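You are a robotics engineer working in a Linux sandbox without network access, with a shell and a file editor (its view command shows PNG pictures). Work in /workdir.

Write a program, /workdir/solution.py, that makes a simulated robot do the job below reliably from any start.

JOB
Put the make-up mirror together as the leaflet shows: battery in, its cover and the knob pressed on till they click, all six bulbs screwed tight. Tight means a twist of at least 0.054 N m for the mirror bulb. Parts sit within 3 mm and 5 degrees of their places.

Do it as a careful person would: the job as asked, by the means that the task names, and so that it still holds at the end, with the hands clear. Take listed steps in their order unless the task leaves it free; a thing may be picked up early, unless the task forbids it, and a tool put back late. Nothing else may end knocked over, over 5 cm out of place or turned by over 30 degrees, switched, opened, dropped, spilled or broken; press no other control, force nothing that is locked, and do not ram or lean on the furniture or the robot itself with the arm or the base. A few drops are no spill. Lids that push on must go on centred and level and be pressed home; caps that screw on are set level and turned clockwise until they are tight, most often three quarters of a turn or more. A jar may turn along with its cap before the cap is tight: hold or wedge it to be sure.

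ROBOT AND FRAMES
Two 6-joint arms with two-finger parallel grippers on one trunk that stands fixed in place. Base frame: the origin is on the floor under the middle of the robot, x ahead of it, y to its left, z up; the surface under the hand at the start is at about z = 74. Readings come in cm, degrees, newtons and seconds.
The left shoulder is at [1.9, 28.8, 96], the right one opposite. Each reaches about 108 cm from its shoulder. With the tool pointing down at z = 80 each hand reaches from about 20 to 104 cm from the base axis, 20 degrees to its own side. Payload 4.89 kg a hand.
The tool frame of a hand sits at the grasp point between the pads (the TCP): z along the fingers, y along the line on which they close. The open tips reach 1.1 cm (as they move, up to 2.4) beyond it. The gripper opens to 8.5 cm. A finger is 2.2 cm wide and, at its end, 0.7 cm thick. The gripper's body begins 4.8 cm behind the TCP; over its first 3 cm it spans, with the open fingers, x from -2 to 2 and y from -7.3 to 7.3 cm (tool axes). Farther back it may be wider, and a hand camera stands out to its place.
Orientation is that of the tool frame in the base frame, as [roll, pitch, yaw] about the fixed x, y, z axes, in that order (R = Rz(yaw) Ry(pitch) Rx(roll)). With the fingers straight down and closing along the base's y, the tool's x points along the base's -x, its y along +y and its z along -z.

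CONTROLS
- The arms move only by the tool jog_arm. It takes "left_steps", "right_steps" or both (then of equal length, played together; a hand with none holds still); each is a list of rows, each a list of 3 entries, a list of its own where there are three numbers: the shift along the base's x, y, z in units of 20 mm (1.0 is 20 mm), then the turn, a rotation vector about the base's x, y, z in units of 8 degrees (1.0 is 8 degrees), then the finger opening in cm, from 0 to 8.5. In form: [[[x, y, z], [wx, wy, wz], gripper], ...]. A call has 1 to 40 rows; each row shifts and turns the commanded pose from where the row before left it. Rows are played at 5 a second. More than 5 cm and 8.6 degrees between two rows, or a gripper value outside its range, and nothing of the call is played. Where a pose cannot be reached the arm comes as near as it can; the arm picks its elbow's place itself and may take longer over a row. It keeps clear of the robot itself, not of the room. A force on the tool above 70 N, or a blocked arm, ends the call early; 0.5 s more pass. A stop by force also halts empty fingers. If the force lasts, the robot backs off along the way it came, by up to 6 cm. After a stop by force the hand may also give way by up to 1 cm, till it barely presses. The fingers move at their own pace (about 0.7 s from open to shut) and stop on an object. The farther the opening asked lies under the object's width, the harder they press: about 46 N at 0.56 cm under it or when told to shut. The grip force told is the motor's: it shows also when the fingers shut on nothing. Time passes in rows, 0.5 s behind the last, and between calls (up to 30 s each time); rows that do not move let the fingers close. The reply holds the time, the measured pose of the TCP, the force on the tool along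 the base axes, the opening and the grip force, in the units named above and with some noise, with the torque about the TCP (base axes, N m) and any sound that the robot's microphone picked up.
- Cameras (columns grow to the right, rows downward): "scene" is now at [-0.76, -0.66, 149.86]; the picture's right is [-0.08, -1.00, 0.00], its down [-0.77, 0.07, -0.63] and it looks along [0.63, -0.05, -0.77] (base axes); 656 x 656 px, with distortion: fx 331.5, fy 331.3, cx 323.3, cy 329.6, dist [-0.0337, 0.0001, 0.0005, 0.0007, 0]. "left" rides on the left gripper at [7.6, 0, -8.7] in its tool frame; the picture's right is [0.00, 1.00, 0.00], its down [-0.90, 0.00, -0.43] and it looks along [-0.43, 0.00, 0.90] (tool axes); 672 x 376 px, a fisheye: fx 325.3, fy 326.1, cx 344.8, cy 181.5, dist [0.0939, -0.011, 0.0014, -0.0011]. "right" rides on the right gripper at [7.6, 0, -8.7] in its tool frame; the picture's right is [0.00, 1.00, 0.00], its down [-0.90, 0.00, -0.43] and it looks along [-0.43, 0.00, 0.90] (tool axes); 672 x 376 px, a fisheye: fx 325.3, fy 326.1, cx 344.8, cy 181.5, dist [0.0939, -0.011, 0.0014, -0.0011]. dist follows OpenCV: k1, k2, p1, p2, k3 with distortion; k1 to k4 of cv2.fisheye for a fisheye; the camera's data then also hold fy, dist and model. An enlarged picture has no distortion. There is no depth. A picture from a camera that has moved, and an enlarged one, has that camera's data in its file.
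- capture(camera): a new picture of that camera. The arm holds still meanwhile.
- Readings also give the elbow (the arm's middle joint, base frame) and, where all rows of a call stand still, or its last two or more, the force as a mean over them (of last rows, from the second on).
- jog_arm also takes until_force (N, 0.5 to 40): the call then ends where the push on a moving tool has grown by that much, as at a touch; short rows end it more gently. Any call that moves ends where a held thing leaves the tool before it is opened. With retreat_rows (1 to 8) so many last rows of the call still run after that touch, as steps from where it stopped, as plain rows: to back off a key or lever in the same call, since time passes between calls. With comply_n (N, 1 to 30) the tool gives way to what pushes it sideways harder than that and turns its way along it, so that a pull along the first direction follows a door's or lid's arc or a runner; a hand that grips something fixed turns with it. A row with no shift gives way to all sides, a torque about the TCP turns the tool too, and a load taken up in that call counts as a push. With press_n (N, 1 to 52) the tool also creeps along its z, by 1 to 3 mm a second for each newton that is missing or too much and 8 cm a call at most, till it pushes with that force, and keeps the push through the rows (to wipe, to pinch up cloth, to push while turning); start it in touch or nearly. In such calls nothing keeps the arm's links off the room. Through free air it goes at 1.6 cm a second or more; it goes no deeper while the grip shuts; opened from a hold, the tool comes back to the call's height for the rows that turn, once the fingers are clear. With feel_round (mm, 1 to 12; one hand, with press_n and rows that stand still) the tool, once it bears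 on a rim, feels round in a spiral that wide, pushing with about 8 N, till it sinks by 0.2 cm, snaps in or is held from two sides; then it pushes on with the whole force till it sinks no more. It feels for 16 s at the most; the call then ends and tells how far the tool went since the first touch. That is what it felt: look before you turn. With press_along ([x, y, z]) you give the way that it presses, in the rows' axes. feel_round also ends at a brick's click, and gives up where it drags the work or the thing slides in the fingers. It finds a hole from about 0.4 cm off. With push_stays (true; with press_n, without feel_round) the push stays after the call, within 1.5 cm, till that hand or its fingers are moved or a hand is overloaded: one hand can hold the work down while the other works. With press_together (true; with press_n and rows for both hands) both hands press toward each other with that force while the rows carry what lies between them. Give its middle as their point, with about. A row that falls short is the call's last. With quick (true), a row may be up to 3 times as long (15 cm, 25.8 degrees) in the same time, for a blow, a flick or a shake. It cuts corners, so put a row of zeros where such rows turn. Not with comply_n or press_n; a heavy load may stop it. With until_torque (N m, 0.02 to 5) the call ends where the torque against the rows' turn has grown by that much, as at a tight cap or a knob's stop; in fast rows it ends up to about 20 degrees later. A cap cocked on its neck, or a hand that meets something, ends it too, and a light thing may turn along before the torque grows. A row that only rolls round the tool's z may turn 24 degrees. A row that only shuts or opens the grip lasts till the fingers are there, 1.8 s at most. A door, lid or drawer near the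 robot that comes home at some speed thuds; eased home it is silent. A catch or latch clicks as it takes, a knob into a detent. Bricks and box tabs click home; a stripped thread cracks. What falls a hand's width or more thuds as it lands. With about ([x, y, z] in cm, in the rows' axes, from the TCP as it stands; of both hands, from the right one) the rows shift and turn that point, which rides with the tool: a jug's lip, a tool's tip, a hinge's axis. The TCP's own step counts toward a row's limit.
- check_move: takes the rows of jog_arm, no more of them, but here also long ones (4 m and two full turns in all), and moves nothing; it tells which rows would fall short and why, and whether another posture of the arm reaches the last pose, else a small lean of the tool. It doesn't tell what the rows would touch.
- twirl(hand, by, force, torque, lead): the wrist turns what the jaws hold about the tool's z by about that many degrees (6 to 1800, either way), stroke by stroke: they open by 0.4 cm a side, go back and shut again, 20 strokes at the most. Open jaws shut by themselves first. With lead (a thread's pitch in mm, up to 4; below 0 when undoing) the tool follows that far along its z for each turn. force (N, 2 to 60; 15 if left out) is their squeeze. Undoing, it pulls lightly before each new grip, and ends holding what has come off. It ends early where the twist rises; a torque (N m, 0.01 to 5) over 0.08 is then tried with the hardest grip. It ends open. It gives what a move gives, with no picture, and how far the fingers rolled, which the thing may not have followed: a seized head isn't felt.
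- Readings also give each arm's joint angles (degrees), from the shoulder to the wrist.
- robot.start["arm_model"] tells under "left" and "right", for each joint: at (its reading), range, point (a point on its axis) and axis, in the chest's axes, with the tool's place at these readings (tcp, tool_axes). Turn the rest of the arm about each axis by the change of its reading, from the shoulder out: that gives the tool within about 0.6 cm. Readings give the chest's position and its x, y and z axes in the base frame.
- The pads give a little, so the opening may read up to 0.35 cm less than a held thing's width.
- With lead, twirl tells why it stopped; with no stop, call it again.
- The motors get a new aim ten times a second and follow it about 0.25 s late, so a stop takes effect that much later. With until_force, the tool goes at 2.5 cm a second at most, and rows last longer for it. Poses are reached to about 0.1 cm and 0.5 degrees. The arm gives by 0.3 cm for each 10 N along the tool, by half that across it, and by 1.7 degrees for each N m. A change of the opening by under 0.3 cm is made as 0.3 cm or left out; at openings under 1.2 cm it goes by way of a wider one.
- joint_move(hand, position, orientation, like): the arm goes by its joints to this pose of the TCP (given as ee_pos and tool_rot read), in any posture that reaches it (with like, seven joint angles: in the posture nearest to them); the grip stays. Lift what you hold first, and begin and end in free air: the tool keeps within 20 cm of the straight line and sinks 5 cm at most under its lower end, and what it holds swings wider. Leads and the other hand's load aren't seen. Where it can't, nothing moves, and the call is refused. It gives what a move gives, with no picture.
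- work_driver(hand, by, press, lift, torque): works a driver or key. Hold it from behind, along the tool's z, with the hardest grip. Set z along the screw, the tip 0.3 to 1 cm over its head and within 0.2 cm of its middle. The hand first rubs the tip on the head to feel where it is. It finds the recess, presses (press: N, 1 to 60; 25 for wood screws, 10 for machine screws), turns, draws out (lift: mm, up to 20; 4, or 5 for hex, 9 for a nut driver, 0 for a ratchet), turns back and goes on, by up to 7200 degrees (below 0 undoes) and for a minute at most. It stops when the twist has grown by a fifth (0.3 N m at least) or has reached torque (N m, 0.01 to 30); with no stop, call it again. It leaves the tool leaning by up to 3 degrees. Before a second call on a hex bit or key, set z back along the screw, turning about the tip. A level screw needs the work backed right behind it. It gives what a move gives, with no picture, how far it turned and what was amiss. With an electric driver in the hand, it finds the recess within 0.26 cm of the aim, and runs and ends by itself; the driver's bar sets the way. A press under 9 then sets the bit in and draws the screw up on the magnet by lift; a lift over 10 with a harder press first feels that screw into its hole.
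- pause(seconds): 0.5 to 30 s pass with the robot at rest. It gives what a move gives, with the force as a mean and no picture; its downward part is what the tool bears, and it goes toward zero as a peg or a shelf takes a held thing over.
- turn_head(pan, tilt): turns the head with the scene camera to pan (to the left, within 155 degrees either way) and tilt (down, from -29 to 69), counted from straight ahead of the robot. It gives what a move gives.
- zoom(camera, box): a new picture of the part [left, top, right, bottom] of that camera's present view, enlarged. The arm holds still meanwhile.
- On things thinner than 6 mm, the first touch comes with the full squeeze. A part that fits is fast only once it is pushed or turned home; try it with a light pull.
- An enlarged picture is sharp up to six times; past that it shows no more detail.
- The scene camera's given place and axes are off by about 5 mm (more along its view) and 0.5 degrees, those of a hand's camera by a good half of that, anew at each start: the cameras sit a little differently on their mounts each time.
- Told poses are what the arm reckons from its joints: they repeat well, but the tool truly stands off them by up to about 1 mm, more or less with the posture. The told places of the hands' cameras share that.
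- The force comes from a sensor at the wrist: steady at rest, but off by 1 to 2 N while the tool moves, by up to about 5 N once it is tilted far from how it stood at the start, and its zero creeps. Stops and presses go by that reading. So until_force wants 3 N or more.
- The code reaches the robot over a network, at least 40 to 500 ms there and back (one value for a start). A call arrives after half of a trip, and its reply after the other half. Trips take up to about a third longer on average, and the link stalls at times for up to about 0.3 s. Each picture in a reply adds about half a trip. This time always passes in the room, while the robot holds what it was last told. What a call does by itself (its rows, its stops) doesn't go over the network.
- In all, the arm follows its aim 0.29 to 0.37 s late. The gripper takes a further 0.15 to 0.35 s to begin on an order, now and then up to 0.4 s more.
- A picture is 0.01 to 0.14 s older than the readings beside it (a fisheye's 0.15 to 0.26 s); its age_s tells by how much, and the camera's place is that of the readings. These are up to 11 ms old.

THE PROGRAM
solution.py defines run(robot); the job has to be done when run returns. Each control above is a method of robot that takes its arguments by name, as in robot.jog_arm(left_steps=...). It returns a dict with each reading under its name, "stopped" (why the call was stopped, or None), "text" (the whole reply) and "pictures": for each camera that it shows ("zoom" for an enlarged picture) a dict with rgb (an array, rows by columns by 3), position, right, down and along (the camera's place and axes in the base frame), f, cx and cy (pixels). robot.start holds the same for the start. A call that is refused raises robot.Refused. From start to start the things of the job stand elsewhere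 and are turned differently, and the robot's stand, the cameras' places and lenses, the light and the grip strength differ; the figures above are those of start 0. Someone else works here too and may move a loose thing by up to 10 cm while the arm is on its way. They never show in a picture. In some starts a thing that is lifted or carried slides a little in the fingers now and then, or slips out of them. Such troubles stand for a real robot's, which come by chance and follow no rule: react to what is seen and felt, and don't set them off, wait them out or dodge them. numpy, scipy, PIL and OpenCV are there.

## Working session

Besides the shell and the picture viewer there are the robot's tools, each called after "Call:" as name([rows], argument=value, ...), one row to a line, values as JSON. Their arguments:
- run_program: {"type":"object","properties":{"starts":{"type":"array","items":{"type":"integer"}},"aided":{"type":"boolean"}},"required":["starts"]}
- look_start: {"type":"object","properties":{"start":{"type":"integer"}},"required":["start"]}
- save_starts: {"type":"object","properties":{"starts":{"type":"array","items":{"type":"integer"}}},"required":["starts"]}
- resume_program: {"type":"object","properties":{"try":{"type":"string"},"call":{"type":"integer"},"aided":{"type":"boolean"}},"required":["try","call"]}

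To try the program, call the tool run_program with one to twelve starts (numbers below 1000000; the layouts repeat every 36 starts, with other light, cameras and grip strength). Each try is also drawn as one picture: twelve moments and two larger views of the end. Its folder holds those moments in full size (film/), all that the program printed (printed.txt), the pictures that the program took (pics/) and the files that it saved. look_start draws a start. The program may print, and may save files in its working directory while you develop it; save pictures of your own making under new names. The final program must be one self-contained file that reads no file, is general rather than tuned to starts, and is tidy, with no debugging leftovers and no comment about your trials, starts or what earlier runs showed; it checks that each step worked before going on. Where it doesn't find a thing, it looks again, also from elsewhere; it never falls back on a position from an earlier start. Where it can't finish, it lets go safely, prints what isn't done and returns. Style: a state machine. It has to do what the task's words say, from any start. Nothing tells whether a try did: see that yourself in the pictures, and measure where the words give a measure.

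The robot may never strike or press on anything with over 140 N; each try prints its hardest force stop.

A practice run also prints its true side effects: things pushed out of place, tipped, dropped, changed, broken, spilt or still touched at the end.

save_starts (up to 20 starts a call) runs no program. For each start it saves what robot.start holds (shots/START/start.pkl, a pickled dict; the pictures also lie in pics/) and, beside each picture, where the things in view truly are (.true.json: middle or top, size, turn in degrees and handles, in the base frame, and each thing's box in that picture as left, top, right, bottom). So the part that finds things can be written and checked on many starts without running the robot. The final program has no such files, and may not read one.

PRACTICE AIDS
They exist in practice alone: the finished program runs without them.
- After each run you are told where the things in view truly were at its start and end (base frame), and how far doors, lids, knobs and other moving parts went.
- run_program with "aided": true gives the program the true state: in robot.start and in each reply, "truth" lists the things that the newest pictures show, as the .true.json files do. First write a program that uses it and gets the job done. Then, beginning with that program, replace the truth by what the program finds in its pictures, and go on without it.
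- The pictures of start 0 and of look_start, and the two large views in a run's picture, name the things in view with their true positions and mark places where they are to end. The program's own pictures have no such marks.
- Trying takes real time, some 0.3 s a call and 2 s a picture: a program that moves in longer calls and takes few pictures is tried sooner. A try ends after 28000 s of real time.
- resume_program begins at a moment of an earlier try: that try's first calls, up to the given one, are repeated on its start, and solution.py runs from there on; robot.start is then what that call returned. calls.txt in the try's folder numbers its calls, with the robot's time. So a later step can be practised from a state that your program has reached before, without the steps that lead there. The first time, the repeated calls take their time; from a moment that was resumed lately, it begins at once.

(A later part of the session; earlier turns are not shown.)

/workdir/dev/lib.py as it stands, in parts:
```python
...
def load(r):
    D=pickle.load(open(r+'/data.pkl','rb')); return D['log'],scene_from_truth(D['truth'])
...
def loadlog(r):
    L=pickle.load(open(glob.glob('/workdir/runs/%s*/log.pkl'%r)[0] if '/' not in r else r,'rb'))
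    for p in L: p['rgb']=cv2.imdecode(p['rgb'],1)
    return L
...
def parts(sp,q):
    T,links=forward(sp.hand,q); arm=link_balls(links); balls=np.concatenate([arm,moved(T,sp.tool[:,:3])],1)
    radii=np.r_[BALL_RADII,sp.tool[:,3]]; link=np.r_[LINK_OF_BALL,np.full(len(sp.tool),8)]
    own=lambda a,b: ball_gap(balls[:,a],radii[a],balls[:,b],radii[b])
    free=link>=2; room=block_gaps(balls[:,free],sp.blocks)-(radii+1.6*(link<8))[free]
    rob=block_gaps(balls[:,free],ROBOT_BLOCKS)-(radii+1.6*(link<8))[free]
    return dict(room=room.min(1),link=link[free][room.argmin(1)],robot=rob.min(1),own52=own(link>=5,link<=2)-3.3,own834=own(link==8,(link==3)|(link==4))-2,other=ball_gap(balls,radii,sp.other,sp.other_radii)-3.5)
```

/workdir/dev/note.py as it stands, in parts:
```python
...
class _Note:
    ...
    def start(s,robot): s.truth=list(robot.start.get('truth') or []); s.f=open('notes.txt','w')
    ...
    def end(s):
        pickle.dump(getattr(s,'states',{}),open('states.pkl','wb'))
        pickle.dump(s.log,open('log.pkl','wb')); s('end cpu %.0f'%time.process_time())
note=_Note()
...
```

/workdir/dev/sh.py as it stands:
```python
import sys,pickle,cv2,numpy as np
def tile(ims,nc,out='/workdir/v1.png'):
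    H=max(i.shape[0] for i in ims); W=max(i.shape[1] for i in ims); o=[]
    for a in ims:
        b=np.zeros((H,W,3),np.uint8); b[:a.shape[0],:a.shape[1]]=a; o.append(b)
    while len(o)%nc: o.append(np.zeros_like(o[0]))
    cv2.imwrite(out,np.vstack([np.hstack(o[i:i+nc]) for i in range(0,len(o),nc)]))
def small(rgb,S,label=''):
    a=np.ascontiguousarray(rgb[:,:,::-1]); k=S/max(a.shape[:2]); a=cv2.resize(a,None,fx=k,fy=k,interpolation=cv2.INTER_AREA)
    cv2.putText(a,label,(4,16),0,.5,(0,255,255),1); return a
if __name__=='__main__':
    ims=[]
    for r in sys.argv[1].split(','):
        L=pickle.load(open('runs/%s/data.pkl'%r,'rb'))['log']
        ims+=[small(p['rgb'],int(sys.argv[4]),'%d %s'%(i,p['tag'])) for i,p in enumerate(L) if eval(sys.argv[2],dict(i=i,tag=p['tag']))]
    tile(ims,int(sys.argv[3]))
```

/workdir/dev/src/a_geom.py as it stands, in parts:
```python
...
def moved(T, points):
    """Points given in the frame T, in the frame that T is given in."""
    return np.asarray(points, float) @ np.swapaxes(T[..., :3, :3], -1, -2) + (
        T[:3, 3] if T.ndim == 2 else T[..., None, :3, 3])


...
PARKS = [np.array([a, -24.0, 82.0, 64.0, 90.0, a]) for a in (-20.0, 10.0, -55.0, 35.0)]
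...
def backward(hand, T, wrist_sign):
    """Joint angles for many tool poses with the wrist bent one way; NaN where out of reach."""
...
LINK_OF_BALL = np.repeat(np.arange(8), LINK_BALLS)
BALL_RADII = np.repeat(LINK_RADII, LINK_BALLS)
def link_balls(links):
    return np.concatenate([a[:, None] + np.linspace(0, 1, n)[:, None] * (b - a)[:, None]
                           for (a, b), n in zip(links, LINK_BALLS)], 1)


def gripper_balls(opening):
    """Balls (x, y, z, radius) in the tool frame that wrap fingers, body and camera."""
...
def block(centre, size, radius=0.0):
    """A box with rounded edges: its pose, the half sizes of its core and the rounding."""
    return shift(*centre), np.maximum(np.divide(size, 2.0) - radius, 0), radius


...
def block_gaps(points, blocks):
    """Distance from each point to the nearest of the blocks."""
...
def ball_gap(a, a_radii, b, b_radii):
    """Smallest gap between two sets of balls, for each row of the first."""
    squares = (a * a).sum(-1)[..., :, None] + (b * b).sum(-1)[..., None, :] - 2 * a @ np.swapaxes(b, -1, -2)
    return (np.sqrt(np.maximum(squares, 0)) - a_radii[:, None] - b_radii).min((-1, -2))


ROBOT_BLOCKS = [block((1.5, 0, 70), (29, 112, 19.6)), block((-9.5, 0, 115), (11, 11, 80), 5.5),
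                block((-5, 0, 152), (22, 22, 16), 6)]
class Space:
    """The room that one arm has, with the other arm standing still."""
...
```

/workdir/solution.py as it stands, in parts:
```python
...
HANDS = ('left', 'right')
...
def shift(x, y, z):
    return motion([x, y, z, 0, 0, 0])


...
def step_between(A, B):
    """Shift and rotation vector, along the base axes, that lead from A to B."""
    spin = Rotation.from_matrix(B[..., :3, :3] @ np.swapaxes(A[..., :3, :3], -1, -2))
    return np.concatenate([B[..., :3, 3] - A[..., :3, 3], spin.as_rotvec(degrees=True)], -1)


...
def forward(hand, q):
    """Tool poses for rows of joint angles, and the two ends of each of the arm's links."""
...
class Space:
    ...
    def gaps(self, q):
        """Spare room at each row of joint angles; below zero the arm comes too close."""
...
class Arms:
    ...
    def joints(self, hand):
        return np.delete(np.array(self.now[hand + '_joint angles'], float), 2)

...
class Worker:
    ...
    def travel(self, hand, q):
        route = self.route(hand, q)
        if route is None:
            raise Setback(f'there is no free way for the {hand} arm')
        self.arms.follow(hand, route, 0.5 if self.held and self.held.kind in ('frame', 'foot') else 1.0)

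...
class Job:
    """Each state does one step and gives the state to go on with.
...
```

```bash
cd /workdir && grep -n "would meet" runs/008_start13/printed.txt | head -8 | cut -c1-400; wc runs/008_start13/printed.txt; grep -n -B3 "would meet" runs/019_start2/notes.txt | head -12 | cut -c1-300; cat > /tmp/t47.py <<'E'
import sys; sys.path.insert(0,'/tmp')
exec(open('/tmp/t14.py').read().split("if __name__")[0])
L=loadlog('020_start47')
for n in (72,74,86): 
    p=L[n]; print(p['hand'],p['tag'][:20]); 
    for sg in (1,-1):
        q=backward(p['hand'],p['tool'],sg); sp=Space(p['hand'],[],PARKS[0],4.9)
        print('  ',q[0].round(0),' '.join('%s %.1f'%(k,v[0]) for k,v in parts(sp,q).items()) if not np.isnan(q).any() else '')
E
python /tmp/t47.py; sed -n '150,160p;183,196p' runs/020_start47/notes.txt | cut -c1-200; sed -n '348,354p;462,467p' runs/020_start47/calls.txt
```

```text
8: [ 44.   50.2 102.7] [-87.31 -39.15 153.65  24.51  -2.69  -0.  ] left hand would fall short: row 1 (row 1: the arm would meet the robot's body; short by 1.1 cm and 0.0 degrees; no clear posture reaches the last pose from here; it does with the tool turned by [0.0, -11.0, -11.0] degrees about the base axes)
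10: [46.  50.2 94.9] [-76.26 -14.34 159.77  55.42 -13.74  -0.  ] left hand would fall short: row 1 (row 1: the arm would meet the robot's body; short by 1.8 cm and 0.0 degrees; no clear posture reaches the last pose from here; it does with the tool turned by [0.0, -11.0, -11.0] degrees about the base axes)
11: [44.  50.2 94.9] [-87.31 -21.59 162.95  51.36  -2.69  -0.  ] left hand would fall short: row 1 (row 1: the arm would meet the robot's body; short by 3.8 cm and 0.0 degrees; no clear posture reaches the last pose from here; it does with the tool turned by [0.0, -11.0, -11.0] degrees about the base axes)
13: [46.  50.2 87.1] [-76.26  18.71 164.09  92.8  -13.74  -0.  ] left hand would fall short: row 1 (row 1: the arm would meet the robot's body; short by 4.5 cm and 0.0 degrees; no clear posture reaches the last pose from here; it does with the tool turned by [0.0, 0.0, -15.0] degrees about the base axes)
14: [44.  50.2 87.1] [-87.31  20.35 168.37  98.72  -2.69  -0.  ] left hand would fall short: row 1 (row 1: the arm would meet the robot's body; short by 6.7 cm and 0.0 degrees; no clear posture reaches the last pose from here; it does with the tool turned by [0.0, 0.0, -15.0] degrees about the base axes)
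24: [43.  25.8 87.1] [  11.22   18.74  158.26   87.   -101.22    0.  ] left hand would fall short: row 1 (row 1: the arm would meet the robot's body; short by 27.3 cm and 0.0 degrees; another posture of the arm reaches the last pose)
25: [41.  25.8 87.1] [  12.82   18.54  160.57   89.1  -102.82    0.  ] left hand would fall short: row 1 (row 1: the arm would meet the robot's body; short by 28.1 cm and 0.0 degrees; no clear posture reaches the last pose from here; it does with the tool turned by [0.0, 0.0, 15.0] degrees about the base axes)
26: [39.  25.8 87.1] [  14.87   18.56  162.71   91.26 -104.87    0.  ] left hand would fall short: row 1 (row 1: the arm would meet the robot's body; short by 29.0 cm and 0.0 degrees; no clear posture reaches the last pose from here; it does with the tool turned by [0.0, 0.0, 15.0] degrees about the base axes)
  51 1372 7377 runs/008_start13/printed.txt
1-17 c5 at [43.50 0.00 122.30 47.40 -124.30 132.20]
2:17 c5 ["left hand would fall short: row 37, 38, 39, 40 (row 37: the arm would meet the robot's body; short by 0.2 cm and 5.0 degrees; another posture of the arm reaches the last pose)"]
3:25 c6 [49.50 7.80 99.00 30.40 -154.30 -50.30] None ["left hand out of reach, approached as far as the arm can: row 37 (row 37: the arm would meet the robot's body; short by 0.2 cm and 5.0 degrees)", "left joints allow a turn about the tool's z of: [120.0, -220.0]"] ['stopped', 'text', 'clock', 'le
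4-26 c7 [49.50 7.80 99.00 30.40 -154.30 -50.30] None ["left joints allow a turn about the tool's z of: [120.0, -220.0]"]
5-30 c8 base [30.00 -10.10 110.10 89.90 -90.00 -0.10]
6-30 c8 [30.00 -10.10 110.10 101.46 -93.60 151.36] ['every row is in reach']
7:30 c8 [30.00 -10.10 110.10 247.80 -100.58 -63.22] ["left hand would fall short: row 27, 28, 29, 30, 31, 32, 33, 34, 35, 36, 37, 38, 39, 40 (row 27: the arm would meet the robot's body; short by 1.1 cm and 3.0 degrees; no clear posture reaches the last pose from here; it does with the tool turned b
8:30 c8 [30.00 -10.10 110.10 207.28 -103.74 -30.51] ["left hand would fall short: row 11, 12, 13, 14, 15, 16, 17, 18, 19, 20, 21, 22, 23, 24, 25, 26, 27, 28, 29, 30, 31, 32, 33, 34, 35, 36, 37, 38, 39, 40 (row 11: the arm would meet the robot's body; short by 1.5 cm and 3.0 degrees; another posture 
9:30 c8 [30.00 -10.10 110.10 -60.77 -103.45 85.18] ["left hand would fall short: row 37, 38, 39, 40 (row 37: the arm would meet the robot's body; short by 1.2 cm and 3.0 degrees; another posture of the arm reaches the last pose)"]
10-52 c9 base [29.80 -9.90 109.80 89.80 89.80 0.20]
11:52 c9 [29.80 -9.90 109.80 -14.19 93.93 139.62] ["left hand would fall short: row 19, 20, 21, 22, 23, 24, 25, 26, 27, 28, 29, 30, 31, 32, 33, 34, 35, 36, 37, 38, 39, 40 (row 19: the arm would meet the robot's body; short by 1.2 cm and 3.0 degrees; another posture of the arm reaches the last pose)"
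12-52 c9 [29.80 -9.90 109.80 183.66 99.03 -62.99] ['left hand would fall short: row 40 (row 40: joint 5 at its end (1 is at the shoulder); short by 0.8 cm and 2.0 degrees; another posture of the arm reaches the last pose)']
left socket 1 0.79 [-0.00
   [-49.  74. 144. -52.  40. -59.] room -5.5 link 5.0 robot -5.5 own52 0.4 own834 11.1 other 43.7
   [-49.  20. 157.  88. -40. 121.] room 6.7 link 7.0 robot 6.7 own52 2.9 own834 14.4 other 43.7
left socket 1 0.80 [-0.05
   [ -54.   77.  146.  -46.   35. -118.] room -6.8 link 5.0 robot -6.8 own52 -0.9 own834 10.2 other 44.9
   [-54.  19. 160.  91. -35.  62.] room 5.4 link 7.0 robot 5.4 own52 0.6 own834 14.7 other 44.9
left socket 3 0.79 [0.12 
   [-49.  59. 153. -57.  41. -59.] room -0.7 link 5.0 robot -0.7 own52 -3.9 own834 11.0 other 43.7
   [-49.  -7. 156.  59. -41. 121.] room 9.6 link 2.0 robot 9.6 own52 1.6 own834 14.3 other 39.7
779 c325 gripped bulb 3.37 18.30 [-0.60 -0.20 -0.20]
781 c326 stroke 1 -1.00 300.00 330.00
790 c329 held bulb 0.60 0.60 [-0.07 0.01 -0.02 -0.13 0.28 0.13] [-0.07 0.01 -0.02 -0.13 0.31 0.15] |bul err [-0.06 -0.06 -0.06] tilt 90/90 |bul err [-0.06 -0.06 -0.06] tilt 90/90 #68
790 c329 socket 1 0.77 [0.11 0.04 0.01 -0.01 -0.48 -0.84] |fra err [0.16 -0.03 -0.02] tilt 90/90 #69
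790 c329  |fra err [0.16 -0.03 -0.02] tilt 90/90 #70
795 c335 held bulb 0.65 0.34 [0.00 0.00 -0.07 0.02 0.18 -0.01] [0.84 -0.01 0.11 -0.90 -13.51 -0.17] |bul err [-0.16 -0.02 -0.03] tilt 91/90 |bul err [0.01 0.53 -0.34] tilt 91/97 #71
795 c335 socket 1 0.79 [-0.00 -0.03 0.05 -0.11 -0.06 -0.14] |fra err [0.17 -0.05 0.02] tilt 90/90 #72
795 c335  |fra err [0.17 -0.05 0.02] tilt 90/90 #73
807 c342 in 0.33 0.54 True 0.49 |bul err [-0.12 -0.03 0.05] tilt 90/90 |fra err [0.07 -0.05 0.02] tilt 90/90
815 c344 turned 0.59 None 3.31 [] |bul err [-0.16 -0.04 -0.02] tilt 90/90 |fra err [0.17 0.05 0.02] tilt 90/90
818 c346 pull 0.46 0.28
1126 c438 placed bulb 0.86 0.10 [-0.02 0.09 0.04 0.01 0.59 -0.71] |bul err [-0.16 -0.04 -0.03] tilt 90/89 #83
1126 c438 take bulb left 0.00 0.00 1.00 -20.00 ('ring', 5)
1134 c441 again bulb 0.81 [-0.10 -0.04 0.00 -0.22 -0.10 -0.00] |bul err [-0.09 -0.04 -0.02] tilt 0/0 #84
1143 c446 gripped bulb 3.37 18.10 [-0.40 -1.00 2.40]
1145 c447 stroke 3 -1.00 315.00 330.00
1153 c450 held bulb 0.63 0.63 [-0.07 -0.01 -0.08 2.52 -0.25 0.44] [-0.06 -0.01 -0.10 2.50 -0.34 0.42] |bul err [-0.10 -0.01 0.02] tilt 89/88 |bul err [-0.12 0.00 0.01] tilt 89/88 #85
1153 c450 socket 3 0.79 [0.12 0.15 -0.02 0.04 0.15 -0.03] |fra err [-0.03 -0.03 -0.06] tilt 90/90 #86
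1153 c450  |fra err [-0.03 -0.03 -0.06] tilt 90/90 #87
1160 c454 in 0.52 0.60 False -0.09 |bul err [-0.11 -0.01 -0.01] tilt 94/90 |fra err [-0.23 -0.03 -0.06] tilt 89/90
1169 c456 turned 0.86 None 1.63 [] |bul err [0.03 0.06 0.05] tilt 89/90 |fra err [-0.23 0.07 -0.06] tilt 89/90
1172 c458 pull 0.80 0.21
1174 c460 pull 0.61 1.11
1177 c462 pull 0.47 2.59
1184 c466 stopped None ["left hand out of reach, approached as far as the arm can: row 1 (row 1: the arm would meet the robot's body; short by 0.9 cm and 0.0 degrees)"]
348 820.8 s jog_arm
349 821.9 s jog_arm
350 824.3 s jog_arm
351 826.6 s jog_arm
352 833.5 s jog_arm
353 835.3 s jog_arm
354 835.4 s capture
462 1177.3 s jog_arm
463 1178.4 s jog_arm
464 1180.8 s jog_arm
465 1183.2 s jog_arm
466 1184.3 s jog_arm
467 1185.5 s jog_arm
```

```bash
cd /workdir && cat dev/build.sh; cat > dev/x3.py <<'E'

import re
def run(robot):
    note.start(robot); job = Job(robot); w = note.worker = job.worker; arms = w.arms
    w.scene.things = []
    rng = np.random.default_rng(int(abs(robot.start['left_ee_pos'][0]) * 100))
    out = []
    for hand in HANDS:
        tool = arms.tool(hand); arms.line(hand, shift(0, 0, max(110 - tool[2, 3], 0)) @ tool, 4)
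    for hand in HANDS: w.travel(hand, PARKS[0])
    hand = 'left'
    for base in (np.array([-20, -30, 115, 70, 90, 0.]), np.array([-20, -30, 115, 70, -70, 0.])):
        w.travel(hand, base)
        q0 = arms.joints(hand); note('base', q0)
        sp = Space(hand, [], PARKS[0], 8.5)
        n = 0
        while n < 130:
            q = np.array([rng.uniform(-90, 30), rng.uniform(-45, 60), 140, rng.uniform(0, 260), np.sign(base[4]) * rng.uniform(15, 150), rng.uniform(-120, 120)])
            if q[4] < 0: q[3] = rng.uniform(-20, 160)
            line = np.linspace(q0, q, 15)
            if sp.gaps(line).min() < 2.0: continue
            n += 1
            sweep = np.array([q + [0, 0, k, 0, 0, 0] for k in range(1, 27)])
            Q = np.vstack([line, sweep]); T = forward(hand, Q)[0]; T[0] = arms.tool(hand)
            steps = step_between(T[:-1], T[1:])
            rows = [[(s[:3] / 2).tolist(), (s[3:] / 8).tolist(), 8.5] for s in steps]
            try: r = robot.check_move(left_steps=rows)['text']
            except robot.Refused as e: r = 'refused ' + str(e)
            out.append((Q[1:], r))
    pickle.dump(out, open('sweeps.pkl', 'wb'))
    note.end()
E
cat dev/src/*.py dev/note.py dev/x3.py > solution.py; python -c "compile(open('solution.py').read(),'s','exec')"
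```

```text
#!/bin/bash
cd /workdir
if [ "$1" = final ]; then cat dev/src/*.py | grep -v '# DEV$' > solution.py; else cat dev/src/*.py dev/note.py > solution.py; fi
python -m py_compile solution.py && wc -l solution.py
```

Call:
run_program(starts=[0,1], aided=true)

```text
start 0: the program ran to its end; ended at 90 s after 266 calls; force stops 0; side effects: none; picture: runs/021_start0/film.png
truly, at the start (base frame, cm): mirror battery middle [73.4, 12.6, 75.8], turned -20.0 degrees; mirror frame middle [93.7, 23.0, 78.7], turned -135.0 degrees; battery cover middle [54.2, -5.1, 76.0], turned 63.0 degrees; dimmer knob middle [55.9, 8.2, 75.3], turned -31.0 degrees; mirror bulb middle [65.7, -3.1, 76.5], turned 74.0 degrees; mirror bulb middle [43.4, -13.9, 75.7], turned 101.0 degrees; mirror bulb middle [64.8, -18.2, 76.5], turned 159.0 degrees; mirror bulb middle [79.9, -11.0, 76.5], turned -134.0 degrees; mirror bulb middle [70.7, -28.5, 75.5], turned -7.0 degrees; mirror bulb middle [51.7, -28.6, 75.5], turned -32.0 degrees; mirror parts board middle [77.4, 6.0, 76.0], turned -135.0 degrees; mirror foot middle [79.6, 2.5, 77.4], turned -135.0 degrees; mirror leaflet middle [101.0, -12.6, 87.3], turned -133.0 degrees
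truly, at the end (base frame, cm): mirror battery middle [73.4, 12.6, 75.8], turned -20.0 degrees; mirror frame middle [93.7, 23.0, 78.7], turned -135.0 degrees; battery cover middle [54.2, -5.1, 76.0], turned 63.0 degrees; dimmer knob middle [55.9, 8.2, 75.3], turned -31.0 degrees; mirror bulb middle [65.7, -3.1, 76.5], turned 74.0 degrees; mirror bulb middle [43.4, -13.9, 75.7], turned 101.0 degrees; mirror bulb middle [64.8, -18.2, 76.5], turned 159.0 degrees; mirror bulb middle [79.9, -11.0, 76.5], turned -134.0 degrees; mirror bulb middle [70.7, -28.5, 75.5], turned -7.0 degrees; mirror bulb middle [51.7, -28.6, 75.5], turned -32.0 degrees

start 1: the program ran to its end; ended at 71 s after 266 calls; force stops 0; side effects: none; picture: runs/021_start1/film.png
truly, at the start (base frame, cm): mirror battery middle [84.8, 27.1, 75.8], turned -138.0 degrees; mirror frame middle [104.3, 33.6, 78.7], turned -135.0 degrees; battery cover middle [57.6, 5.6, 76.0], turned 140.0 degrees; dimmer knob middle [79.8, 21.4, 75.6], turned 164.0 degrees; mirror bulb middle [75.5, 8.2, 76.5], turned 101.0 degrees; mirror bulb middle [69.9, -1.9, 76.5], turned 23.0 degrees; mirror bulb middle [65.8, -4.6, 76.5], turned -54.0 degrees; mirror bulb middle [86.5, -6.5, 76.5], turned -89.0 degrees; mirror bulb middle [59.6, -11.3, 75.7], turned -82.0 degrees; mirror bulb middle [73.1, -16.3, 76.5], turned 143.0 degrees; mirror parts board middle [88.0, 16.6, 76.0], turned -135.0 degrees; mirror foot middle [90.2, 13.1, 77.4], turned -135.0 degrees
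truly, at the end (base frame, cm): mirror battery middle [84.8, 27.1, 75.8], turned -138.0 degrees; mirror frame middle [104.3, 33.6, 78.7], turned -135.0 degrees; battery cover middle [57.6, 5.6, 76.0], turned 140.0 degrees; dimmer knob middle [79.8, 21.4, 75.6], turned 164.0 degrees; mirror bulb middle [75.5, 8.2, 76.5], turned 101.0 degrees; mirror bulb middle [69.9, -1.9, 76.5], turned 23.0 degrees; mirror bulb middle [65.8, -4.6, 76.5], turned -54.0 degrees; mirror bulb middle [86.5, -6.5, 76.5], turned -89.0 degrees; mirror bulb middle [59.6, -11.3, 75.7], turned -82.0 degrees; mirror bulb middle [73.1, -16.3, 76.5], turned 143.0 degrees
```

```bash
cd /workdir; cat > /tmp/sw.py <<'E'
exec(open('/workdir/dev/lib.py').read())
import re
D=[x for r in glob.glob('/workdir/runs/021_*/sweeps.pkl') for x in pickle.load(open(r,'rb'))]
rows=[]
for Q,t in D:
    m=re.search(r'\(row (\d+): ([^;]*); short by ([\d.]+) cm and ([\d.]+)',t)
    if not m: rows.append((Q[-1],None,t[:60])); continue
    k=int(m[1])-1
    rows.append((Q[k],k,m[2][:30]+' %s %s'%(m[3],m[4])))
from collections import Counter
print(Counter((r[1] is not None and r[1]>=14, r[2][:25]) for r in rows))
good=[r for r in rows if r[1] is not None and r[1]>=14 and 'body' in r[2]]
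Q=np.array([r[0] for r in good])
print(np.histogram(Q[:,2],np.arange(140.5,168))[0])
def pairs(q):
    T,links=forward('left',q); arm=link_balls(links); tool=gripper_balls(8.5)
    balls=np.concatenate([arm,moved(T,tool[:,:3])],1); radii=np.r_[BALL_RADII,tool[:,3]]; link=np.r_[LINK_OF_BALL,np.full(len(tool),8)]
    out={}
    for a in range(4,9):
        for b in range(0,3 if a>4 else 2):
            out[a,b]=ball_gap(balls[:,link==a],radii[link==a],balls[:,link==b],radii[link==b])
        out[a,'r']=(block_gaps(balls[:,link==a],ROBOT_BLOCKS)-radii[link==a]).min(1)
    return out
P=pairs(Q); keys=list(P); M=np.array([P[k] for k in keys]).T
for i in np.argsort(Q[:,2])[::4]:
    o=np.argsort(M[i])[:3]
    print(Q[i].round(0),good[i][2][-8:],[(keys[j],round(float(M[i,j]),1)) for j in o])
pickle.dump(Q,open('/tmp/Qb.pkl','wb'))
E
python /tmp/sw.py | cut -c1-170
```

```text
Counter({(True, 'the arm would meet the ro'): 519, (False, 'the arm would meet the ro'): 1})Traceback (most recent call last):
  File "/tmp/sw.py", line 14, in <module>
    print(np.histogram(Q[:,2],np.arange(140.5,168))[0])
                       ~^^^^^
IndexError: too many indices for array: array is 1-dimensional, but 2 were indexed
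```

```bash
cd /workdir && sed -i "s/and 'body' in r\[2\]/and 'meet' in r[2]/; s/m\[2\]\[:30\]+/m[2][:20]+/" /tmp/sw.py && python /tmp/sw.py | cut -c1-170 | awk 'NR<4 || NR%2==0'
```

```text
Counter({(True, 'the arm would meet t 0.9 '): 69, (True, 'the arm would meet t 0.7 '): 68, (True, 'the arm would meet t 0.6 '): 61, (True, 'the arm would meet t 0.8 '): 6
[  0   0   2   2   6   5   9  33  17  12  19  17  17   9  25  12  11  18  32 204  69   0   0   0   0   0   0]
[  -3.   25.  143.  -10. -120.   56.]  0.5 1.0 [((8, 'r'), 0.1), ((8, 0), 4.6), ((6, 2), 4.8)]
[ -2.  54. 145. 100.  17.  40.]  1.0 1.0 [((8, 'r'), -0.2), ((7, 'r'), 4.0), ((6, 'r'), 6.1)]
[-64.  55. 146. 159. -33.  95.]  0.7 1.0 [((5, 'r'), 1.6), ((4, 'r'), 2.1), ((6, 'r'), 7.9)]
[-73.  -0. 147.  83.  75. -35.]  0.9 1.0 [((8, 1), 0.8), ((8, 2), 1.5), ((8, 'r'), 5.4)]
[ -17.  -28.  148.    7. -105.  -82.]  0.8 1.0 [((6, 1), 2.7), ((7, 1), 3.1), ((6, 2), 3.5)]
[-72.   4. 148. -11. -84.  96.]  1.2 1.0 [((6, 2), 1.5), ((6, 1), 2.0), ((7, 2), 2.2)]
[-58.   9. 148.   4. -71. -64.]  1.0 1.0 [((6, 1), 2.4), ((7, 1), 3.1), ((6, 2), 3.2)]
[ 28. -32. 148.   1. -59. -36.]  0.7 1.0 [((6, 1), 2.2), ((6, 2), 2.7), ((7, 2), 3.0)]
[-46.  19. 149.  16. -64.  95.]  0.5 0.0 [((6, 1), 2.9), ((7, 1), 3.2), ((6, 2), 3.7)]
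[-46.  43. 149.  61.  43.  20.]  0.7 1.0 [((8, 1), 0.4), ((8, 2), 3.1), ((7, 1), 5.0)]
[  5. -42. 150.  11. -40. -94.]  1.0 1.0 [((6, 1), 1.7), ((7, 1), 2.2), ((6, 2), 2.4)]
[-78.   4. 150.  22. -76.  52.]  1.1 1.0 [((7, 1), 3.1), ((6, 1), 3.1), ((7, 2), 3.8)]
[-10.  51. 151. 153. 130.  32.]  1.1 1.0 [((8, 'r'), -1.6), ((8, 0), 6.1), ((5, 'r'), 6.3)]
[-57.  36. 151.  19.  26.  31.]  0.8 1.0 [((7, 1), 1.1), ((6, 1), 1.9), ((8, 1), 2.0)]
[-71. -23. 152. 100. 122. -79.]  0.8 1.0 [((8, 1), 1.5), ((8, 0), 1.6), ((8, 'r'), 4.7)]
[ 27.  34. 152. 137. 137.  13.]  0.6 1.0 [((8, 'r'), -0.7), ((7, 'r'), 2.3), ((8, 0), 4.7)]
[-34.  56. 153. 239. 122. -26.]  0.9 1.0 [((5, 'r'), 2.4), ((4, 'r'), 3.2), ((5, 0), 6.4)]
[ -51.   34.  153.   40. -103.   36.]  1.1 1.0 [((8, 'r'), 2.7), ((7, 1), 3.2), ((6, 1), 3.9)]
[ 24.  24. 154.  58. -88.   7.]  0.5 1.0 [((7, 'r'), 0.6), ((8, 'r'), 1.6), ((6, 'r'), 2.3)]
[ -75.   51.  155.  118. -142.  -28.]  0.5 1.0 [((7, 'r'), 0.6), ((8, 'r'), 2.9), ((6, 'r'), 3.1)]
[-27. -41. 155. 111.  81.  -7.]  1.1 1.0 [((8, 1), 0.7), ((8, 2), 1.9), ((5, 0), 6.2)]
[-83.   0. 155. 115. 138.  25.]  0.9 1.0 [((8, 'r'), -0.5), ((8, 1), 2.9), ((8, 0), 3.2)]
[-80.  48. 155. 117.  16.  49.]  0.3 0.0 [((7, 'r'), 1.4), ((6, 'r'), 2.2), ((5, 'r'), 4.7)]
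[-19.   6. 156.  94.  53. 118.]  0.7 1.0 [((8, 'r'), -0.1), ((8, 1), 2.3), ((8, 2), 4.3)]
[-78.  47. 157. 256.  74. 119.]  0.9 1.0 [((7, 2), 3.7), ((6, 2), 4.6), ((5, 0), 5.3)]
[ -87.   33.  158.   70. -109.   54.]  1.2 1.0 [((7, 'r'), -0.7), ((8, 'r'), 0.7), ((6, 'r'), 1.7)]
[ -52.   46.  158.  142. -106.    1.]  0.7 1.0 [((5, 0), 4.7), ((6, 2), 4.8), ((4, 0), 4.9)]
[ -0. -37. 158. 254. 133.  13.]  0.9 1.0 [((7, 2), 3.9), ((5, 0), 4.3), ((4, 0), 4.4)]
[  2. -30. 159. 137.  47. 116.]  0.4 0.0 [((5, 0), 3.8), ((4, 0), 3.9), ((6, 2), 4.2)]
[-65.  44. 159. 121. -74. -91.]  1.0 1.0 [((7, 'r'), 4.2), ((5, 0), 4.3), ((6, 2), 4.3)]
[-17. -37. 159. 204.  58.  11.]  0.4 0.0 [((5, 0), 3.6), ((4, 0), 3.8), ((6, 2), 4.3)]
[ -55.  -39.  159.   75. -137.  111.]  0.4 0.0 [((5, 0), 3.6), ((4, 0), 3.7), ((6, 1), 4.8)]
[  -8.   36.  160.  113. -142.  -19.]  0.3 0.0 [((7, 'r'), 3.3), ((6, 'r'), 3.6), ((6, 2), 3.8)]
[ -54.   -7.  160.   60.  -20. -116.]  1.0 1.0 [((7, 1), 2.3), ((6, 1), 2.4), ((7, 2), 3.1)]
[ -21.  -13.  160.   95.  -99. -116.]  0.5 1.0 [((5, 0), 3.6), ((4, 0), 3.7), ((6, 2), 4.0)]
[-53.  31. 160. 185.  24. -14.]  0.5 1.0 [((6, 2), 3.5), ((6, 1), 3.8), ((5, 2), 4.5)]
[ -72.   -2.  160.  127. -127.  102.]  0.7 1.0 [((6, 2), 3.6), ((5, 0), 3.9), ((4, 0), 4.0)]
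[-17.  21. 160. 216. 110. -18.]  0.5 1.0 [((6, 2), 3.9), ((6, 1), 3.9), ((5, 2), 4.5)]
[-65. -23. 160.  73. -43.  99.]  1.0 1.0 [((5, 0), 3.3), ((4, 0), 3.4), ((6, 1), 4.0)]
[-42.  43. 160. 135.  51. -46.]  0.9 1.0 [((8, 'r'), 0.3), ((6, 2), 3.5), ((5, 0), 3.8)]
[-31. -37. 160.  89. -40. 102.]  0.9 1.0 [((5, 0), 2.9), ((4, 0), 3.1), ((6, 2), 4.2)]
[  6.  43. 160. 142. -95. 114.]  0.7 1.0 [((7, 'r'), 2.4), ((6, 2), 3.5), ((6, 'r'), 3.5)]
[ 26. -32. 160. 234.  36. -50.]  0.9 1.0 [((5, 0), 3.0), ((4, 0), 3.2), ((6, 2), 4.1)]
[-89. -21. 160. 238. 101. -96.]  0.5 1.0 [((5, 0), 3.3), ((4, 0), 3.5), ((6, 1), 4.2)]
[-40.  24. 160. 189.  64. -42.]  0.8 1.0 [((6, 2), 3.5), ((6, 1), 3.8), ((5, 2), 4.5)]
[-70. -33. 160. 104. -88. -62.]  0.9 1.0 [((5, 0), 3.0), ((4, 0), 3.2), ((6, 2), 3.9)]
[-87. -25. 160. 149.  85. 107.]  1.3 1.0 [((5, 0), 3.2), ((4, 0), 3.4), ((6, 2), 3.4)]
[-37. -25. 160. 107. -69. -80.]  0.7 1.0 [((5, 0), 3.2), ((4, 0), 3.4), ((6, 2), 3.9)]
[-51. -12. 160. 122. -32. -21.]  0.6 1.0 [((5, 0), 3.6), ((6, 2), 3.7), ((4, 0), 3.7)]
[-48. -37. 160. 149.  35. -92.]  1.2 1.0 [((5, 0), 2.9), ((4, 0), 3.1), ((6, 2), 3.4)]
[ 20.   7. 160. 218. 128.  91.]  0.5 1.0 [((6, 2), 3.9), ((6, 1), 4.0), ((5, 0), 4.2)]
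[ -52.  -36.  160.  107. -144.  119.]  1.0 1.0 [((5, 0), 2.9), ((4, 0), 3.1), ((6, 2), 3.9)]
[-34.  45. 160. 185.  35.  59.]  0.8 1.0 [((6, 2), 3.5), ((5, 0), 3.6), ((4, 0), 3.8)]
[ -80.  -41.  160.  142. -118. -106.]  0.8 1.0 [((5, 0), 2.9), ((4, 0), 3.0), ((6, 2), 3.5)]
[ -19.   22.  160.  152.   35. -102.]  0.5 1.0 [((6, 2), 3.4), ((6, 1), 3.9), ((5, 2), 4.5)]
[-72. -41. 160. 243.  25.   5.]  0.4 1.0 [((5, 0), 2.9), ((4, 0), 3.0), ((6, 1), 4.3)]
[-26. -12. 160. 200. 122. -79.]  0.9 1.0 [((5, 0), 3.6), ((6, 2), 3.7), ((4, 0), 3.7)]
[-40.  -8. 161. 170. 111. -86.]  1.1 1.0 [((6, 2), 2.8), ((5, 0), 3.0), ((6, 1), 3.1)]
[ -5.  22. 161. 256.  93. -15.]  0.6 1.0 [((7, 2), 1.9), ((6, 2), 2.8), ((6, 1), 3.8)]
[ -51.   17.  161.  104.  -38. -105.]  0.5 1.0 [((6, 2), 3.3), ((5, 2), 3.8), ((5, 1), 3.9)]
[-29.  34. 161. 110. -90.   0.]  0.9 1.0 [((6, 2), 3.2), ((5, 2), 3.8), ((6, 1), 3.8)]
[  1.  10. 161. 257. 103.  42.]  0.7 1.0 [((7, 2), 1.8), ((6, 2), 2.6), ((5, 0), 3.6)]
[-71.  10. 161. 219.  70. -91.]  1.2 1.0 [((6, 2), 3.3), ((6, 1), 3.3), ((5, 0), 3.6)]
[-17.  21. 161. 260.  20.  -3.]  0.5 1.0 [((7, 2), 2.0), ((6, 2), 2.1), ((5, 2), 3.8)]
[ -45.   19.  161.   86. -111.   22.]  0.8 1.0 [((6, 2), 3.6), ((5, 2), 3.8), ((5, 1), 3.9)]
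[-62.   6. 161.  81.  25.   8.]  0.7 1.0 [((7, 1), 3.2), ((8, 1), 3.3), ((5, 0), 3.5)]
```

```bash
cd /workdir && cat >> /tmp/sw.py <<'E'
print('----')
sh=np.array([float(r[2].split()[-2]) for r in good])
B=Q.copy(); B[:,2]-=np.clip(sh/0.8,0.3,1.3)
print(np.histogram(B[:,2],np.arange(155,162,.5)))
sp=Space('left',[],PARKS[0],8.5); g=sp.gaps(B); P=pairs(B); M=np.array([P[k] for k in keys]).T
for i in np.argsort(-g):
    if B[i,2]<158.2 and g[i]>-0.3:
        o=np.argsort(M[i])[:3]
        print(B[i].round(0),'%.1f'%g[i],[(keys[j],round(float(M[i,j]),1)) for j in o])
E
python /tmp/sw.py | sed -n '/----/,$p' | cut -c1-170 | head -50
```

```text
----
(array([  9,   5,   4,  13,   7,   6,  12,  92, 100,  58,  35,   3,   0]), array([155. , 155.5, 156. , 156.5, 157. , 157.5, 158. , 158.5, 159. , 159.5, 160. , 160.5, 161.
[-72.  43. 158. 203.  78.  -7.] 5.0 [((6, 2), 5.1), ((5, 0), 5.1), ((4, 0), 5.3)]
[-53.  44. 158. 220. 126.  77.] 4.7 [((8, 'r'), 5.1), ((5, 0), 5.1), ((4, 0), 5.3)]
[ -7.  50. 155. 249.  84. -75.] 4.3 [((7, 2), 5.9), ((5, 'r'), 5.9), ((6, 'r'), 6.1)]
[ -4.  49. 155. 222. 141.  70.] 4.3 [((6, 'r'), 5.9), ((5, 'r'), 6.1), ((5, 0), 6.3)]
[ 28.   3. 158.  68. -58.   4.] 4.1 [((7, 1), 4.7), ((6, 1), 4.9), ((7, 2), 5.4)]
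[ -52.   46.  157.  142. -106.    1.] 4.0 [((5, 0), 5.3), ((6, 2), 5.3), ((4, 0), 5.5)]
[-59.  45. 157. 115.  47.  41.] 4.0 [((7, 'r'), 5.6), ((5, 0), 5.7), ((6, 'r'), 5.8)]
[-53. -20. 158.  67. -54. -71.] 3.9 [((7, 1), 4.6), ((5, 0), 4.8), ((6, 1), 4.9)]
[-58.  -4. 157.  64. -52. -17.] 3.6 [((7, 1), 4.5), ((6, 1), 4.9), ((7, 2), 5.2)]
[-34.  49. 157. 198.  28.  34.] 3.4 [((5, 'r'), 5.0), ((5, 0), 5.3), ((4, 0), 5.5)]
[ -0. -37. 157. 254. 133.  13.] 3.2 [((7, 2), 4.4), ((6, 2), 5.1), ((5, 0), 5.1)]
[-45.   8. 158.  65. -68. 107.] 3.2 [((7, 1), 4.4), ((6, 1), 4.9), ((7, 2), 5.1)]
[-37.  50. 157. 221.  77. -33.] 3.1 [((5, 'r'), 4.7), ((5, 0), 5.2), ((4, 'r'), 5.2)]
[  1. -32. 151.  37. -63.  67.] 3.1 [((7, 1), 4.3), ((6, 1), 4.7), ((7, 2), 5.1)]
[-77.   4. 156.  56. -66. -43.] 3.0 [((7, 1), 4.3), ((7, 2), 5.1), ((6, 1), 5.2)]
[-65.  44. 158. 121. -74. -91.] 3.0 [((7, 'r'), 4.6), ((5, 0), 5.1), ((6, 2), 5.1)]
[ -75.  -23.  154.   51. -112.  -34.] 3.0 [((7, 1), 4.3), ((7, 2), 5.1), ((6, 1), 5.2)]
[ 27.  -2. 157.  61. -70.  47.] 2.9 [((7, 1), 4.3), ((6, 1), 5.0), ((7, 2), 5.0)]
[-57.  48. 155. 132.  32.  15.] 2.9 [((5, 'r'), 4.5), ((4, 'r'), 4.7), ((5, 0), 6.2)]
[-78.  47. 156. 256.  74. 119.] 2.9 [((7, 2), 4.3), ((5, 'r'), 5.1), ((6, 2), 5.1)]
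[-79.  35. 151.  35. -58. 110.] 2.9 [((7, 1), 4.3), ((6, 'r'), 4.5), ((6, 1), 4.6)]
[-17.   1. 154.  47. -46. 111.] 2.9 [((7, 1), 4.3), ((6, 1), 4.8), ((7, 2), 5.0)]
[-90.  -3. 155.  52. -48. -10.] 2.8 [((7, 1), 4.2), ((6, 1), 4.9), ((7, 2), 5.0)]
[-80. -43. 158. 227. 134.  49.] 2.6 [((5, 0), 4.2), ((4, 0), 4.3), ((6, 2), 5.3)]
[ -60.   49.  155.  109. -122. -113.] 2.6 [((5, 'r'), 4.2), ((4, 'r'), 4.4), ((7, 'r'), 4.8)]
[-49.  50. 155. 198.  90.  41.] 2.5 [((5, 'r'), 4.1), ((4, 'r'), 4.4), ((5, 0), 6.3)]
[ -17.    6.  156.   56. -136.  -97.] 2.5 [((7, 1), 4.1), ((6, 1), 5.0), ((7, 2), 5.0)]
[-10. -36. 152.  40. -92. -99.] 2.5 [((7, 1), 4.1), ((6, 1), 4.8), ((7, 2), 4.9)]
[ -51.   34.  152.   40. -103.   36.] 2.5 [((8, 'r'), 3.5), ((7, 1), 4.1), ((6, 1), 4.8)]
[-32.  52. 155. 124. -74.  10.] 2.4 [((5, 'r'), 4.0), ((4, 'r'), 4.6), ((5, 0), 6.0)]
[-62. -42. 158. 230.  59.  40.] 2.4 [((5, 0), 4.1), ((4, 0), 4.3), ((6, 2), 5.3)]
[-19.  51. 154. 111. -28. -62.] 2.4 [((7, 'r'), 4.0), ((6, 'r'), 4.7), ((5, 'r'), 4.9)]
[ -50.   18.  153.   44. -104.   76.] 2.4 [((7, 1), 4.1), ((6, 1), 4.9), ((7, 2), 4.9)]
[  18.    5.  152.   40. -124.   89.] 2.3 [((7, 1), 4.1), ((6, 1), 4.7), ((7, 2), 5.0)]
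[ -56.   25.  153.   46. -101.   65.] 2.3 [((7, 1), 4.1), ((7, 2), 4.9), ((8, 'r'), 4.9)]
[-11.  58. 151. 228. 104.  67.] 2.3 [((5, 'r'), 3.9), ((4, 'r'), 4.5), ((6, 'r'), 5.3)]
[ -29.  -40.  158.   67. -102.   89.] 2.3 [((7, 1), 4.1), ((5, 0), 4.1), ((4, 0), 4.3)]
[ -3.  -6. 150.  32. -79. -20.] 2.3 [((7, 1), 4.1), ((6, 1), 4.5), ((7, 2), 4.8)]
[ -15.  -37.  152.   38. -115.   54.] 2.3 [((7, 1), 4.1), ((6, 1), 4.7), ((7, 2), 4.9)]
[-31. -17. 151.  37. -82.  78.] 2.2 [((7, 1), 4.0), ((6, 1), 4.6), ((7, 2), 4.8)]
[-26.   7. 154.  46. -46. -41.] 2.2 [((7, 1), 4.0), ((6, 1), 4.5), ((7, 2), 4.8)]
[  4.  24. 150.  28. -68.   8.] 2.2 [((8, 'r'), 3.6), ((7, 'r'), 3.9), ((7, 1), 4.0)]
[-53.   1. 152.  42. -90. 107.] 2.2 [((7, 1), 4.0), ((6, 1), 4.8), ((7, 2), 4.8)]
[-48.  51. 155. 105. -17. -88.] 2.2 [((5, 'r'), 3.8), ((4, 'r'), 4.1), ((7, 'r'), 4.4)]
[-18. -31. 150.  32. -90. -18.] 2.1 [((7, 1), 4.0), ((6, 1), 4.5), ((7, 2), 4.8)]
[-78.   4. 149.  22. -76.  52.] 2.1 [((7, 1), 4.0), ((6, 1), 4.1), ((7, 2), 4.8)]
[-56. -27. 156.  54. -40. -43.] 2.0 [((7, 1), 4.0), ((6, 1), 4.6), ((7, 2), 4.7)]
[-59.  33. 150.  30. -76.  79.] 2.0 [((7, 1), 4.0), ((6, 1), 4.3), ((7, 2), 4.7)]
```

```bash
cd /workdir && cat > /tmp/sw2.py <<'E'
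exec(open('/tmp/sw.py').read().split("P=pairs(Q)")[0].replace('print(','(lambda *a:0)('))
sh=np.array([float(r[2].split()[-2]) for r in good]); B=Q.copy(); B[:,2]-=np.clip(sh/0.8,0.3,1.3)
F=np.vstack([Qs[14:r[1]] for (Qs,t),r in zip(D,rows) if r[1] and r[1]>14])
print(len(F),F[:,2].max(), np.sort(B[:,2][B[:,2]>157.6])[:25])
PB=pairs(B); PF=pairs(F); keys=list(PB)
for k in keys: print(k,'free min %.1f  1%% %.1f'%(PF[k].min(),np.percentile(PF[k],1)))
# greedy cover
todo=B[:,2]<158.0; thr={k:-9 for k in keys}; print(todo.sum())
excl=F[:,2]>157.8
while todo.any():
    best=None
    for k in keys:
        for t in np.unique(np.ceil(PB[k][todo]*5)/5):
            if t>8: break
            gain=(PB[k][todo]<=t).sum(); loss=((PF[k]<=t)&~excl).sum()
            sc=gain/(loss+3)
            if best is None or sc>best[0]: best=(sc,k,t,gain,loss)
    _,k,t,gain,loss=best; thr[k]=t; todo&=PB[k]>t; excl|=PF[k]<=t; print(k,t,gain,loss)
print({k:v for k,v in thr.items() if v>-9})
E
python /tmp/sw2.py
```

```text
8130 160.0 [157.7  157.75 157.75 157.75 157.88 158.   158.   158.   158.12 158.12 158.25 158.25 158.25 158.25 158.38 158.38 158.38 158.5  158.5  158.5  158.5  158.5  158.5  158.5  158.5 ]
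(4, 0) free min 3.7  1% 4.2
(4, 1) free min 5.1  1% 5.8
(4, 'r') free min 2.4  1% 4.0
(5, 0) free min 3.5  1% 4.0
(5, 1) free min 4.6  1% 5.2
(5, 2) free min 4.5  1% 5.1
(5, 'r') free min 1.6  1% 3.5
(6, 0) free min 4.9  1% 7.4
(6, 1) free min 1.5  1% 3.3
(6, 2) free min 1.4  1% 3.3
(6, 'r') free min 0.3  1% 2.5
(7, 0) free min 5.0  1% 7.2
(7, 1) free min 1.0  1% 3.5
(7, 2) free min 2.0  1% 3.4
(7, 'r') free min -0.6  1% 2.6
(8, 0) free min 0.9  1% 6.4
(8, 1) free min -0.2  1% 2.5
(8, 2) free min 2.0  1% 4.2
(8, 'r') free min -3.1  1% 0.9
219
(5, 1) 6.6 11 0
(7, 1) 1.8 8 4
(7, 2) 3.2 29 26
(8, 2) 2.6 11 10
(8, 'r') -0.0 18 22
(5, 'r') 2.0 7 7
(6, 1) 2.0 3 2
(7, 'r') 0.8 4 5
(7, 1) 4.2 62 140
(8, 0) 2.6 3 4
(8, 'r') 0.6 12 28
(7, 'r') 1.6 9 19
(8, 'r') 0.8 3 6
(8, 1) 1.4 4 10
(4, 'r') 3.0 2 4
(7, 0) 6.2 3 9
(7, 1) 4.4 8 38
(5, 'r') 2.4 2 9
(8, 1) 1.8 2 9
(7, 'r') 1.8 1 7
(7, 2) 4.4 3 47
(4, 'r') 4.8 7 117
(8, 0) 4.8 1 16
(4, 'r') 5.6 3 114
(4, 'r') 6.4 3 117
{(4, 'r'): np.float64(6.4), (5, 1): np.float64(6.6), (5, 'r'): np.float64(2.4), (6, 1): np.float64(2.0), (7, 0): np.float64(6.2), (7, 1): np.float64(4.4), (7, 2): np.float64(4.4), (7, 'r'): np.float64(1.8), (8, 0): np.float64(4.8), (8, 1): np.float64(1.8), (8, 2): np.float64(2.6), (8, 'r'): np.float64(0.8)}
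```

```bash
cd /workdir && cat > /tmp/sw3.py <<'E'
exec(open('/tmp/sw2.py').read().split("print(len(F)")[0])
B=B[B[:,2]<158.0]; F=F[F[:,2]<157.6]
def model(q,back,mount,m52=3.3,m8=3.3):
    T,links=forward('left',q); z=T[:,:3,2]; links[7]=(links[7][0]-back*z,links[7][1]); arm=link_balls(links); tool=gripper_balls(8.5)
    balls=np.concatenate([arm,moved(T,tool[:,:3])],1); radii=np.r_[BALL_RADII,tool[:,3]]; link=np.r_[LINK_OF_BALL,np.full(len(tool),8)]
    own=lambda a,b: ball_gap(balls[:,a],radii[a],balls[:,b],radii[b])
    free=link>=2
    r=(block_gaps(balls[:,free],ROBOT_BLOCKS+mount)-(radii+1.6*(link<8)+0.0)[free]).min(1)
    return np.min([r,own((link>=5)&(link<8),link<=2)-m52,own(link==8,link<=2)-m8],0)
for back in (0,1,1.5,2,3):
  for mount in ([],[block((6,42,80),(24,24,8))],[block((6,42,80),(22,22,10))],[block((6,42,80),(22,22,12),4)],[block((1.5,0,72),(29,112,22))],[block((6,42,80),(26,26,10),5)]):
    b=model(B,back,mount); f=model(F,back,mount)
    print(back,[(m[1]+m[2]).tolist() for m in mount],'uncovered',(b>0).sum(),(b>0.4).sum(),'max %.1f'%b.max(),'excluded',(f<0).sum(),(f<-1).sum())
E
python /tmp/sw3.py
```

```text
0 [] uncovered 106 77 max 3.0 excluded 276 108
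0 [[12.0, 12.0, 4.0]] uncovered 63 39 max 1.3 excluded 639 312
0 [[11.0, 11.0, 5.0]] uncovered 68 38 max 1.3 excluded 546 240
0 [[11.0, 11.0, 6.0]] uncovered 81 51 max 1.3 excluded 366 137
0 [[14.5, 56.0, 11.0]] uncovered 77 54 max 2.0 excluded 458 190
0 [[13.0, 13.0, 5.0]] uncovered 73 45 max 1.3 excluded 512 234
1 [] uncovered 64 32 max 3.0 excluded 347 110
1 [[12.0, 12.0, 4.0]] uncovered 29 6 max 0.8 excluded 718 340
1 [[11.0, 11.0, 5.0]] uncovered 33 5 max 1.0 excluded 621 267
1 [[11.0, 11.0, 6.0]] uncovered 45 13 max 1.2 excluded 445 147
1 [[14.5, 56.0, 11.0]] uncovered 40 16 max 2.0 excluded 525 200
1 [[13.0, 13.0, 5.0]] uncovered 36 9 max 1.0 excluded 593 251
1.5 [] uncovered 45 30 max 3.0 excluded 390 125
1.5 [[12.0, 12.0, 4.0]] uncovered 14 5 max 0.8 excluded 764 367
1.5 [[11.0, 11.0, 5.0]] uncovered 18 4 max 1.0 excluded 668 289
1.5 [[11.0, 11.0, 6.0]] uncovered 29 12 max 1.2 excluded 490 168
1.5 [[14.5, 56.0, 11.0]] uncovered 22 15 max 2.0 excluded 572 218
1.5 [[13.0, 13.0, 5.0]] uncovered 20 8 max 1.0 excluded 645 274
2 [] uncovered 43 30 max 3.0 excluded 462 159
2 [[12.0, 12.0, 4.0]] uncovered 12 5 max 0.8 excluded 839 408
2 [[11.0, 11.0, 5.0]] uncovered 17 4 max 1.0 excluded 736 332
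2 [[11.0, 11.0, 6.0]] uncovered 27 12 max 1.2 excluded 559 206
2 [[14.5, 56.0, 11.0]] uncovered 20 15 max 2.0 excluded 640 253
2 [[13.0, 13.0, 5.0]] uncovered 19 8 max 1.0 excluded 718 320
3 [] uncovered 41 27 max 3.0 excluded 593 259
3 [[12.0, 12.0, 4.0]] uncovered 12 5 max 0.8 excluded 985 522
3 [[11.0, 11.0, 5.0]] uncovered 17 4 max 1.0 excluded 878 437
3 [[11.0, 11.0, 6.0]] uncovered 26 10 max 1.2 excluded 704 316
3 [[14.5, 56.0, 11.0]] uncovered 19 13 max 2.0 excluded 776 363
3 [[13.0, 13.0, 5.0]] uncovered 17 7 max 1.0 excluded 861 442
```

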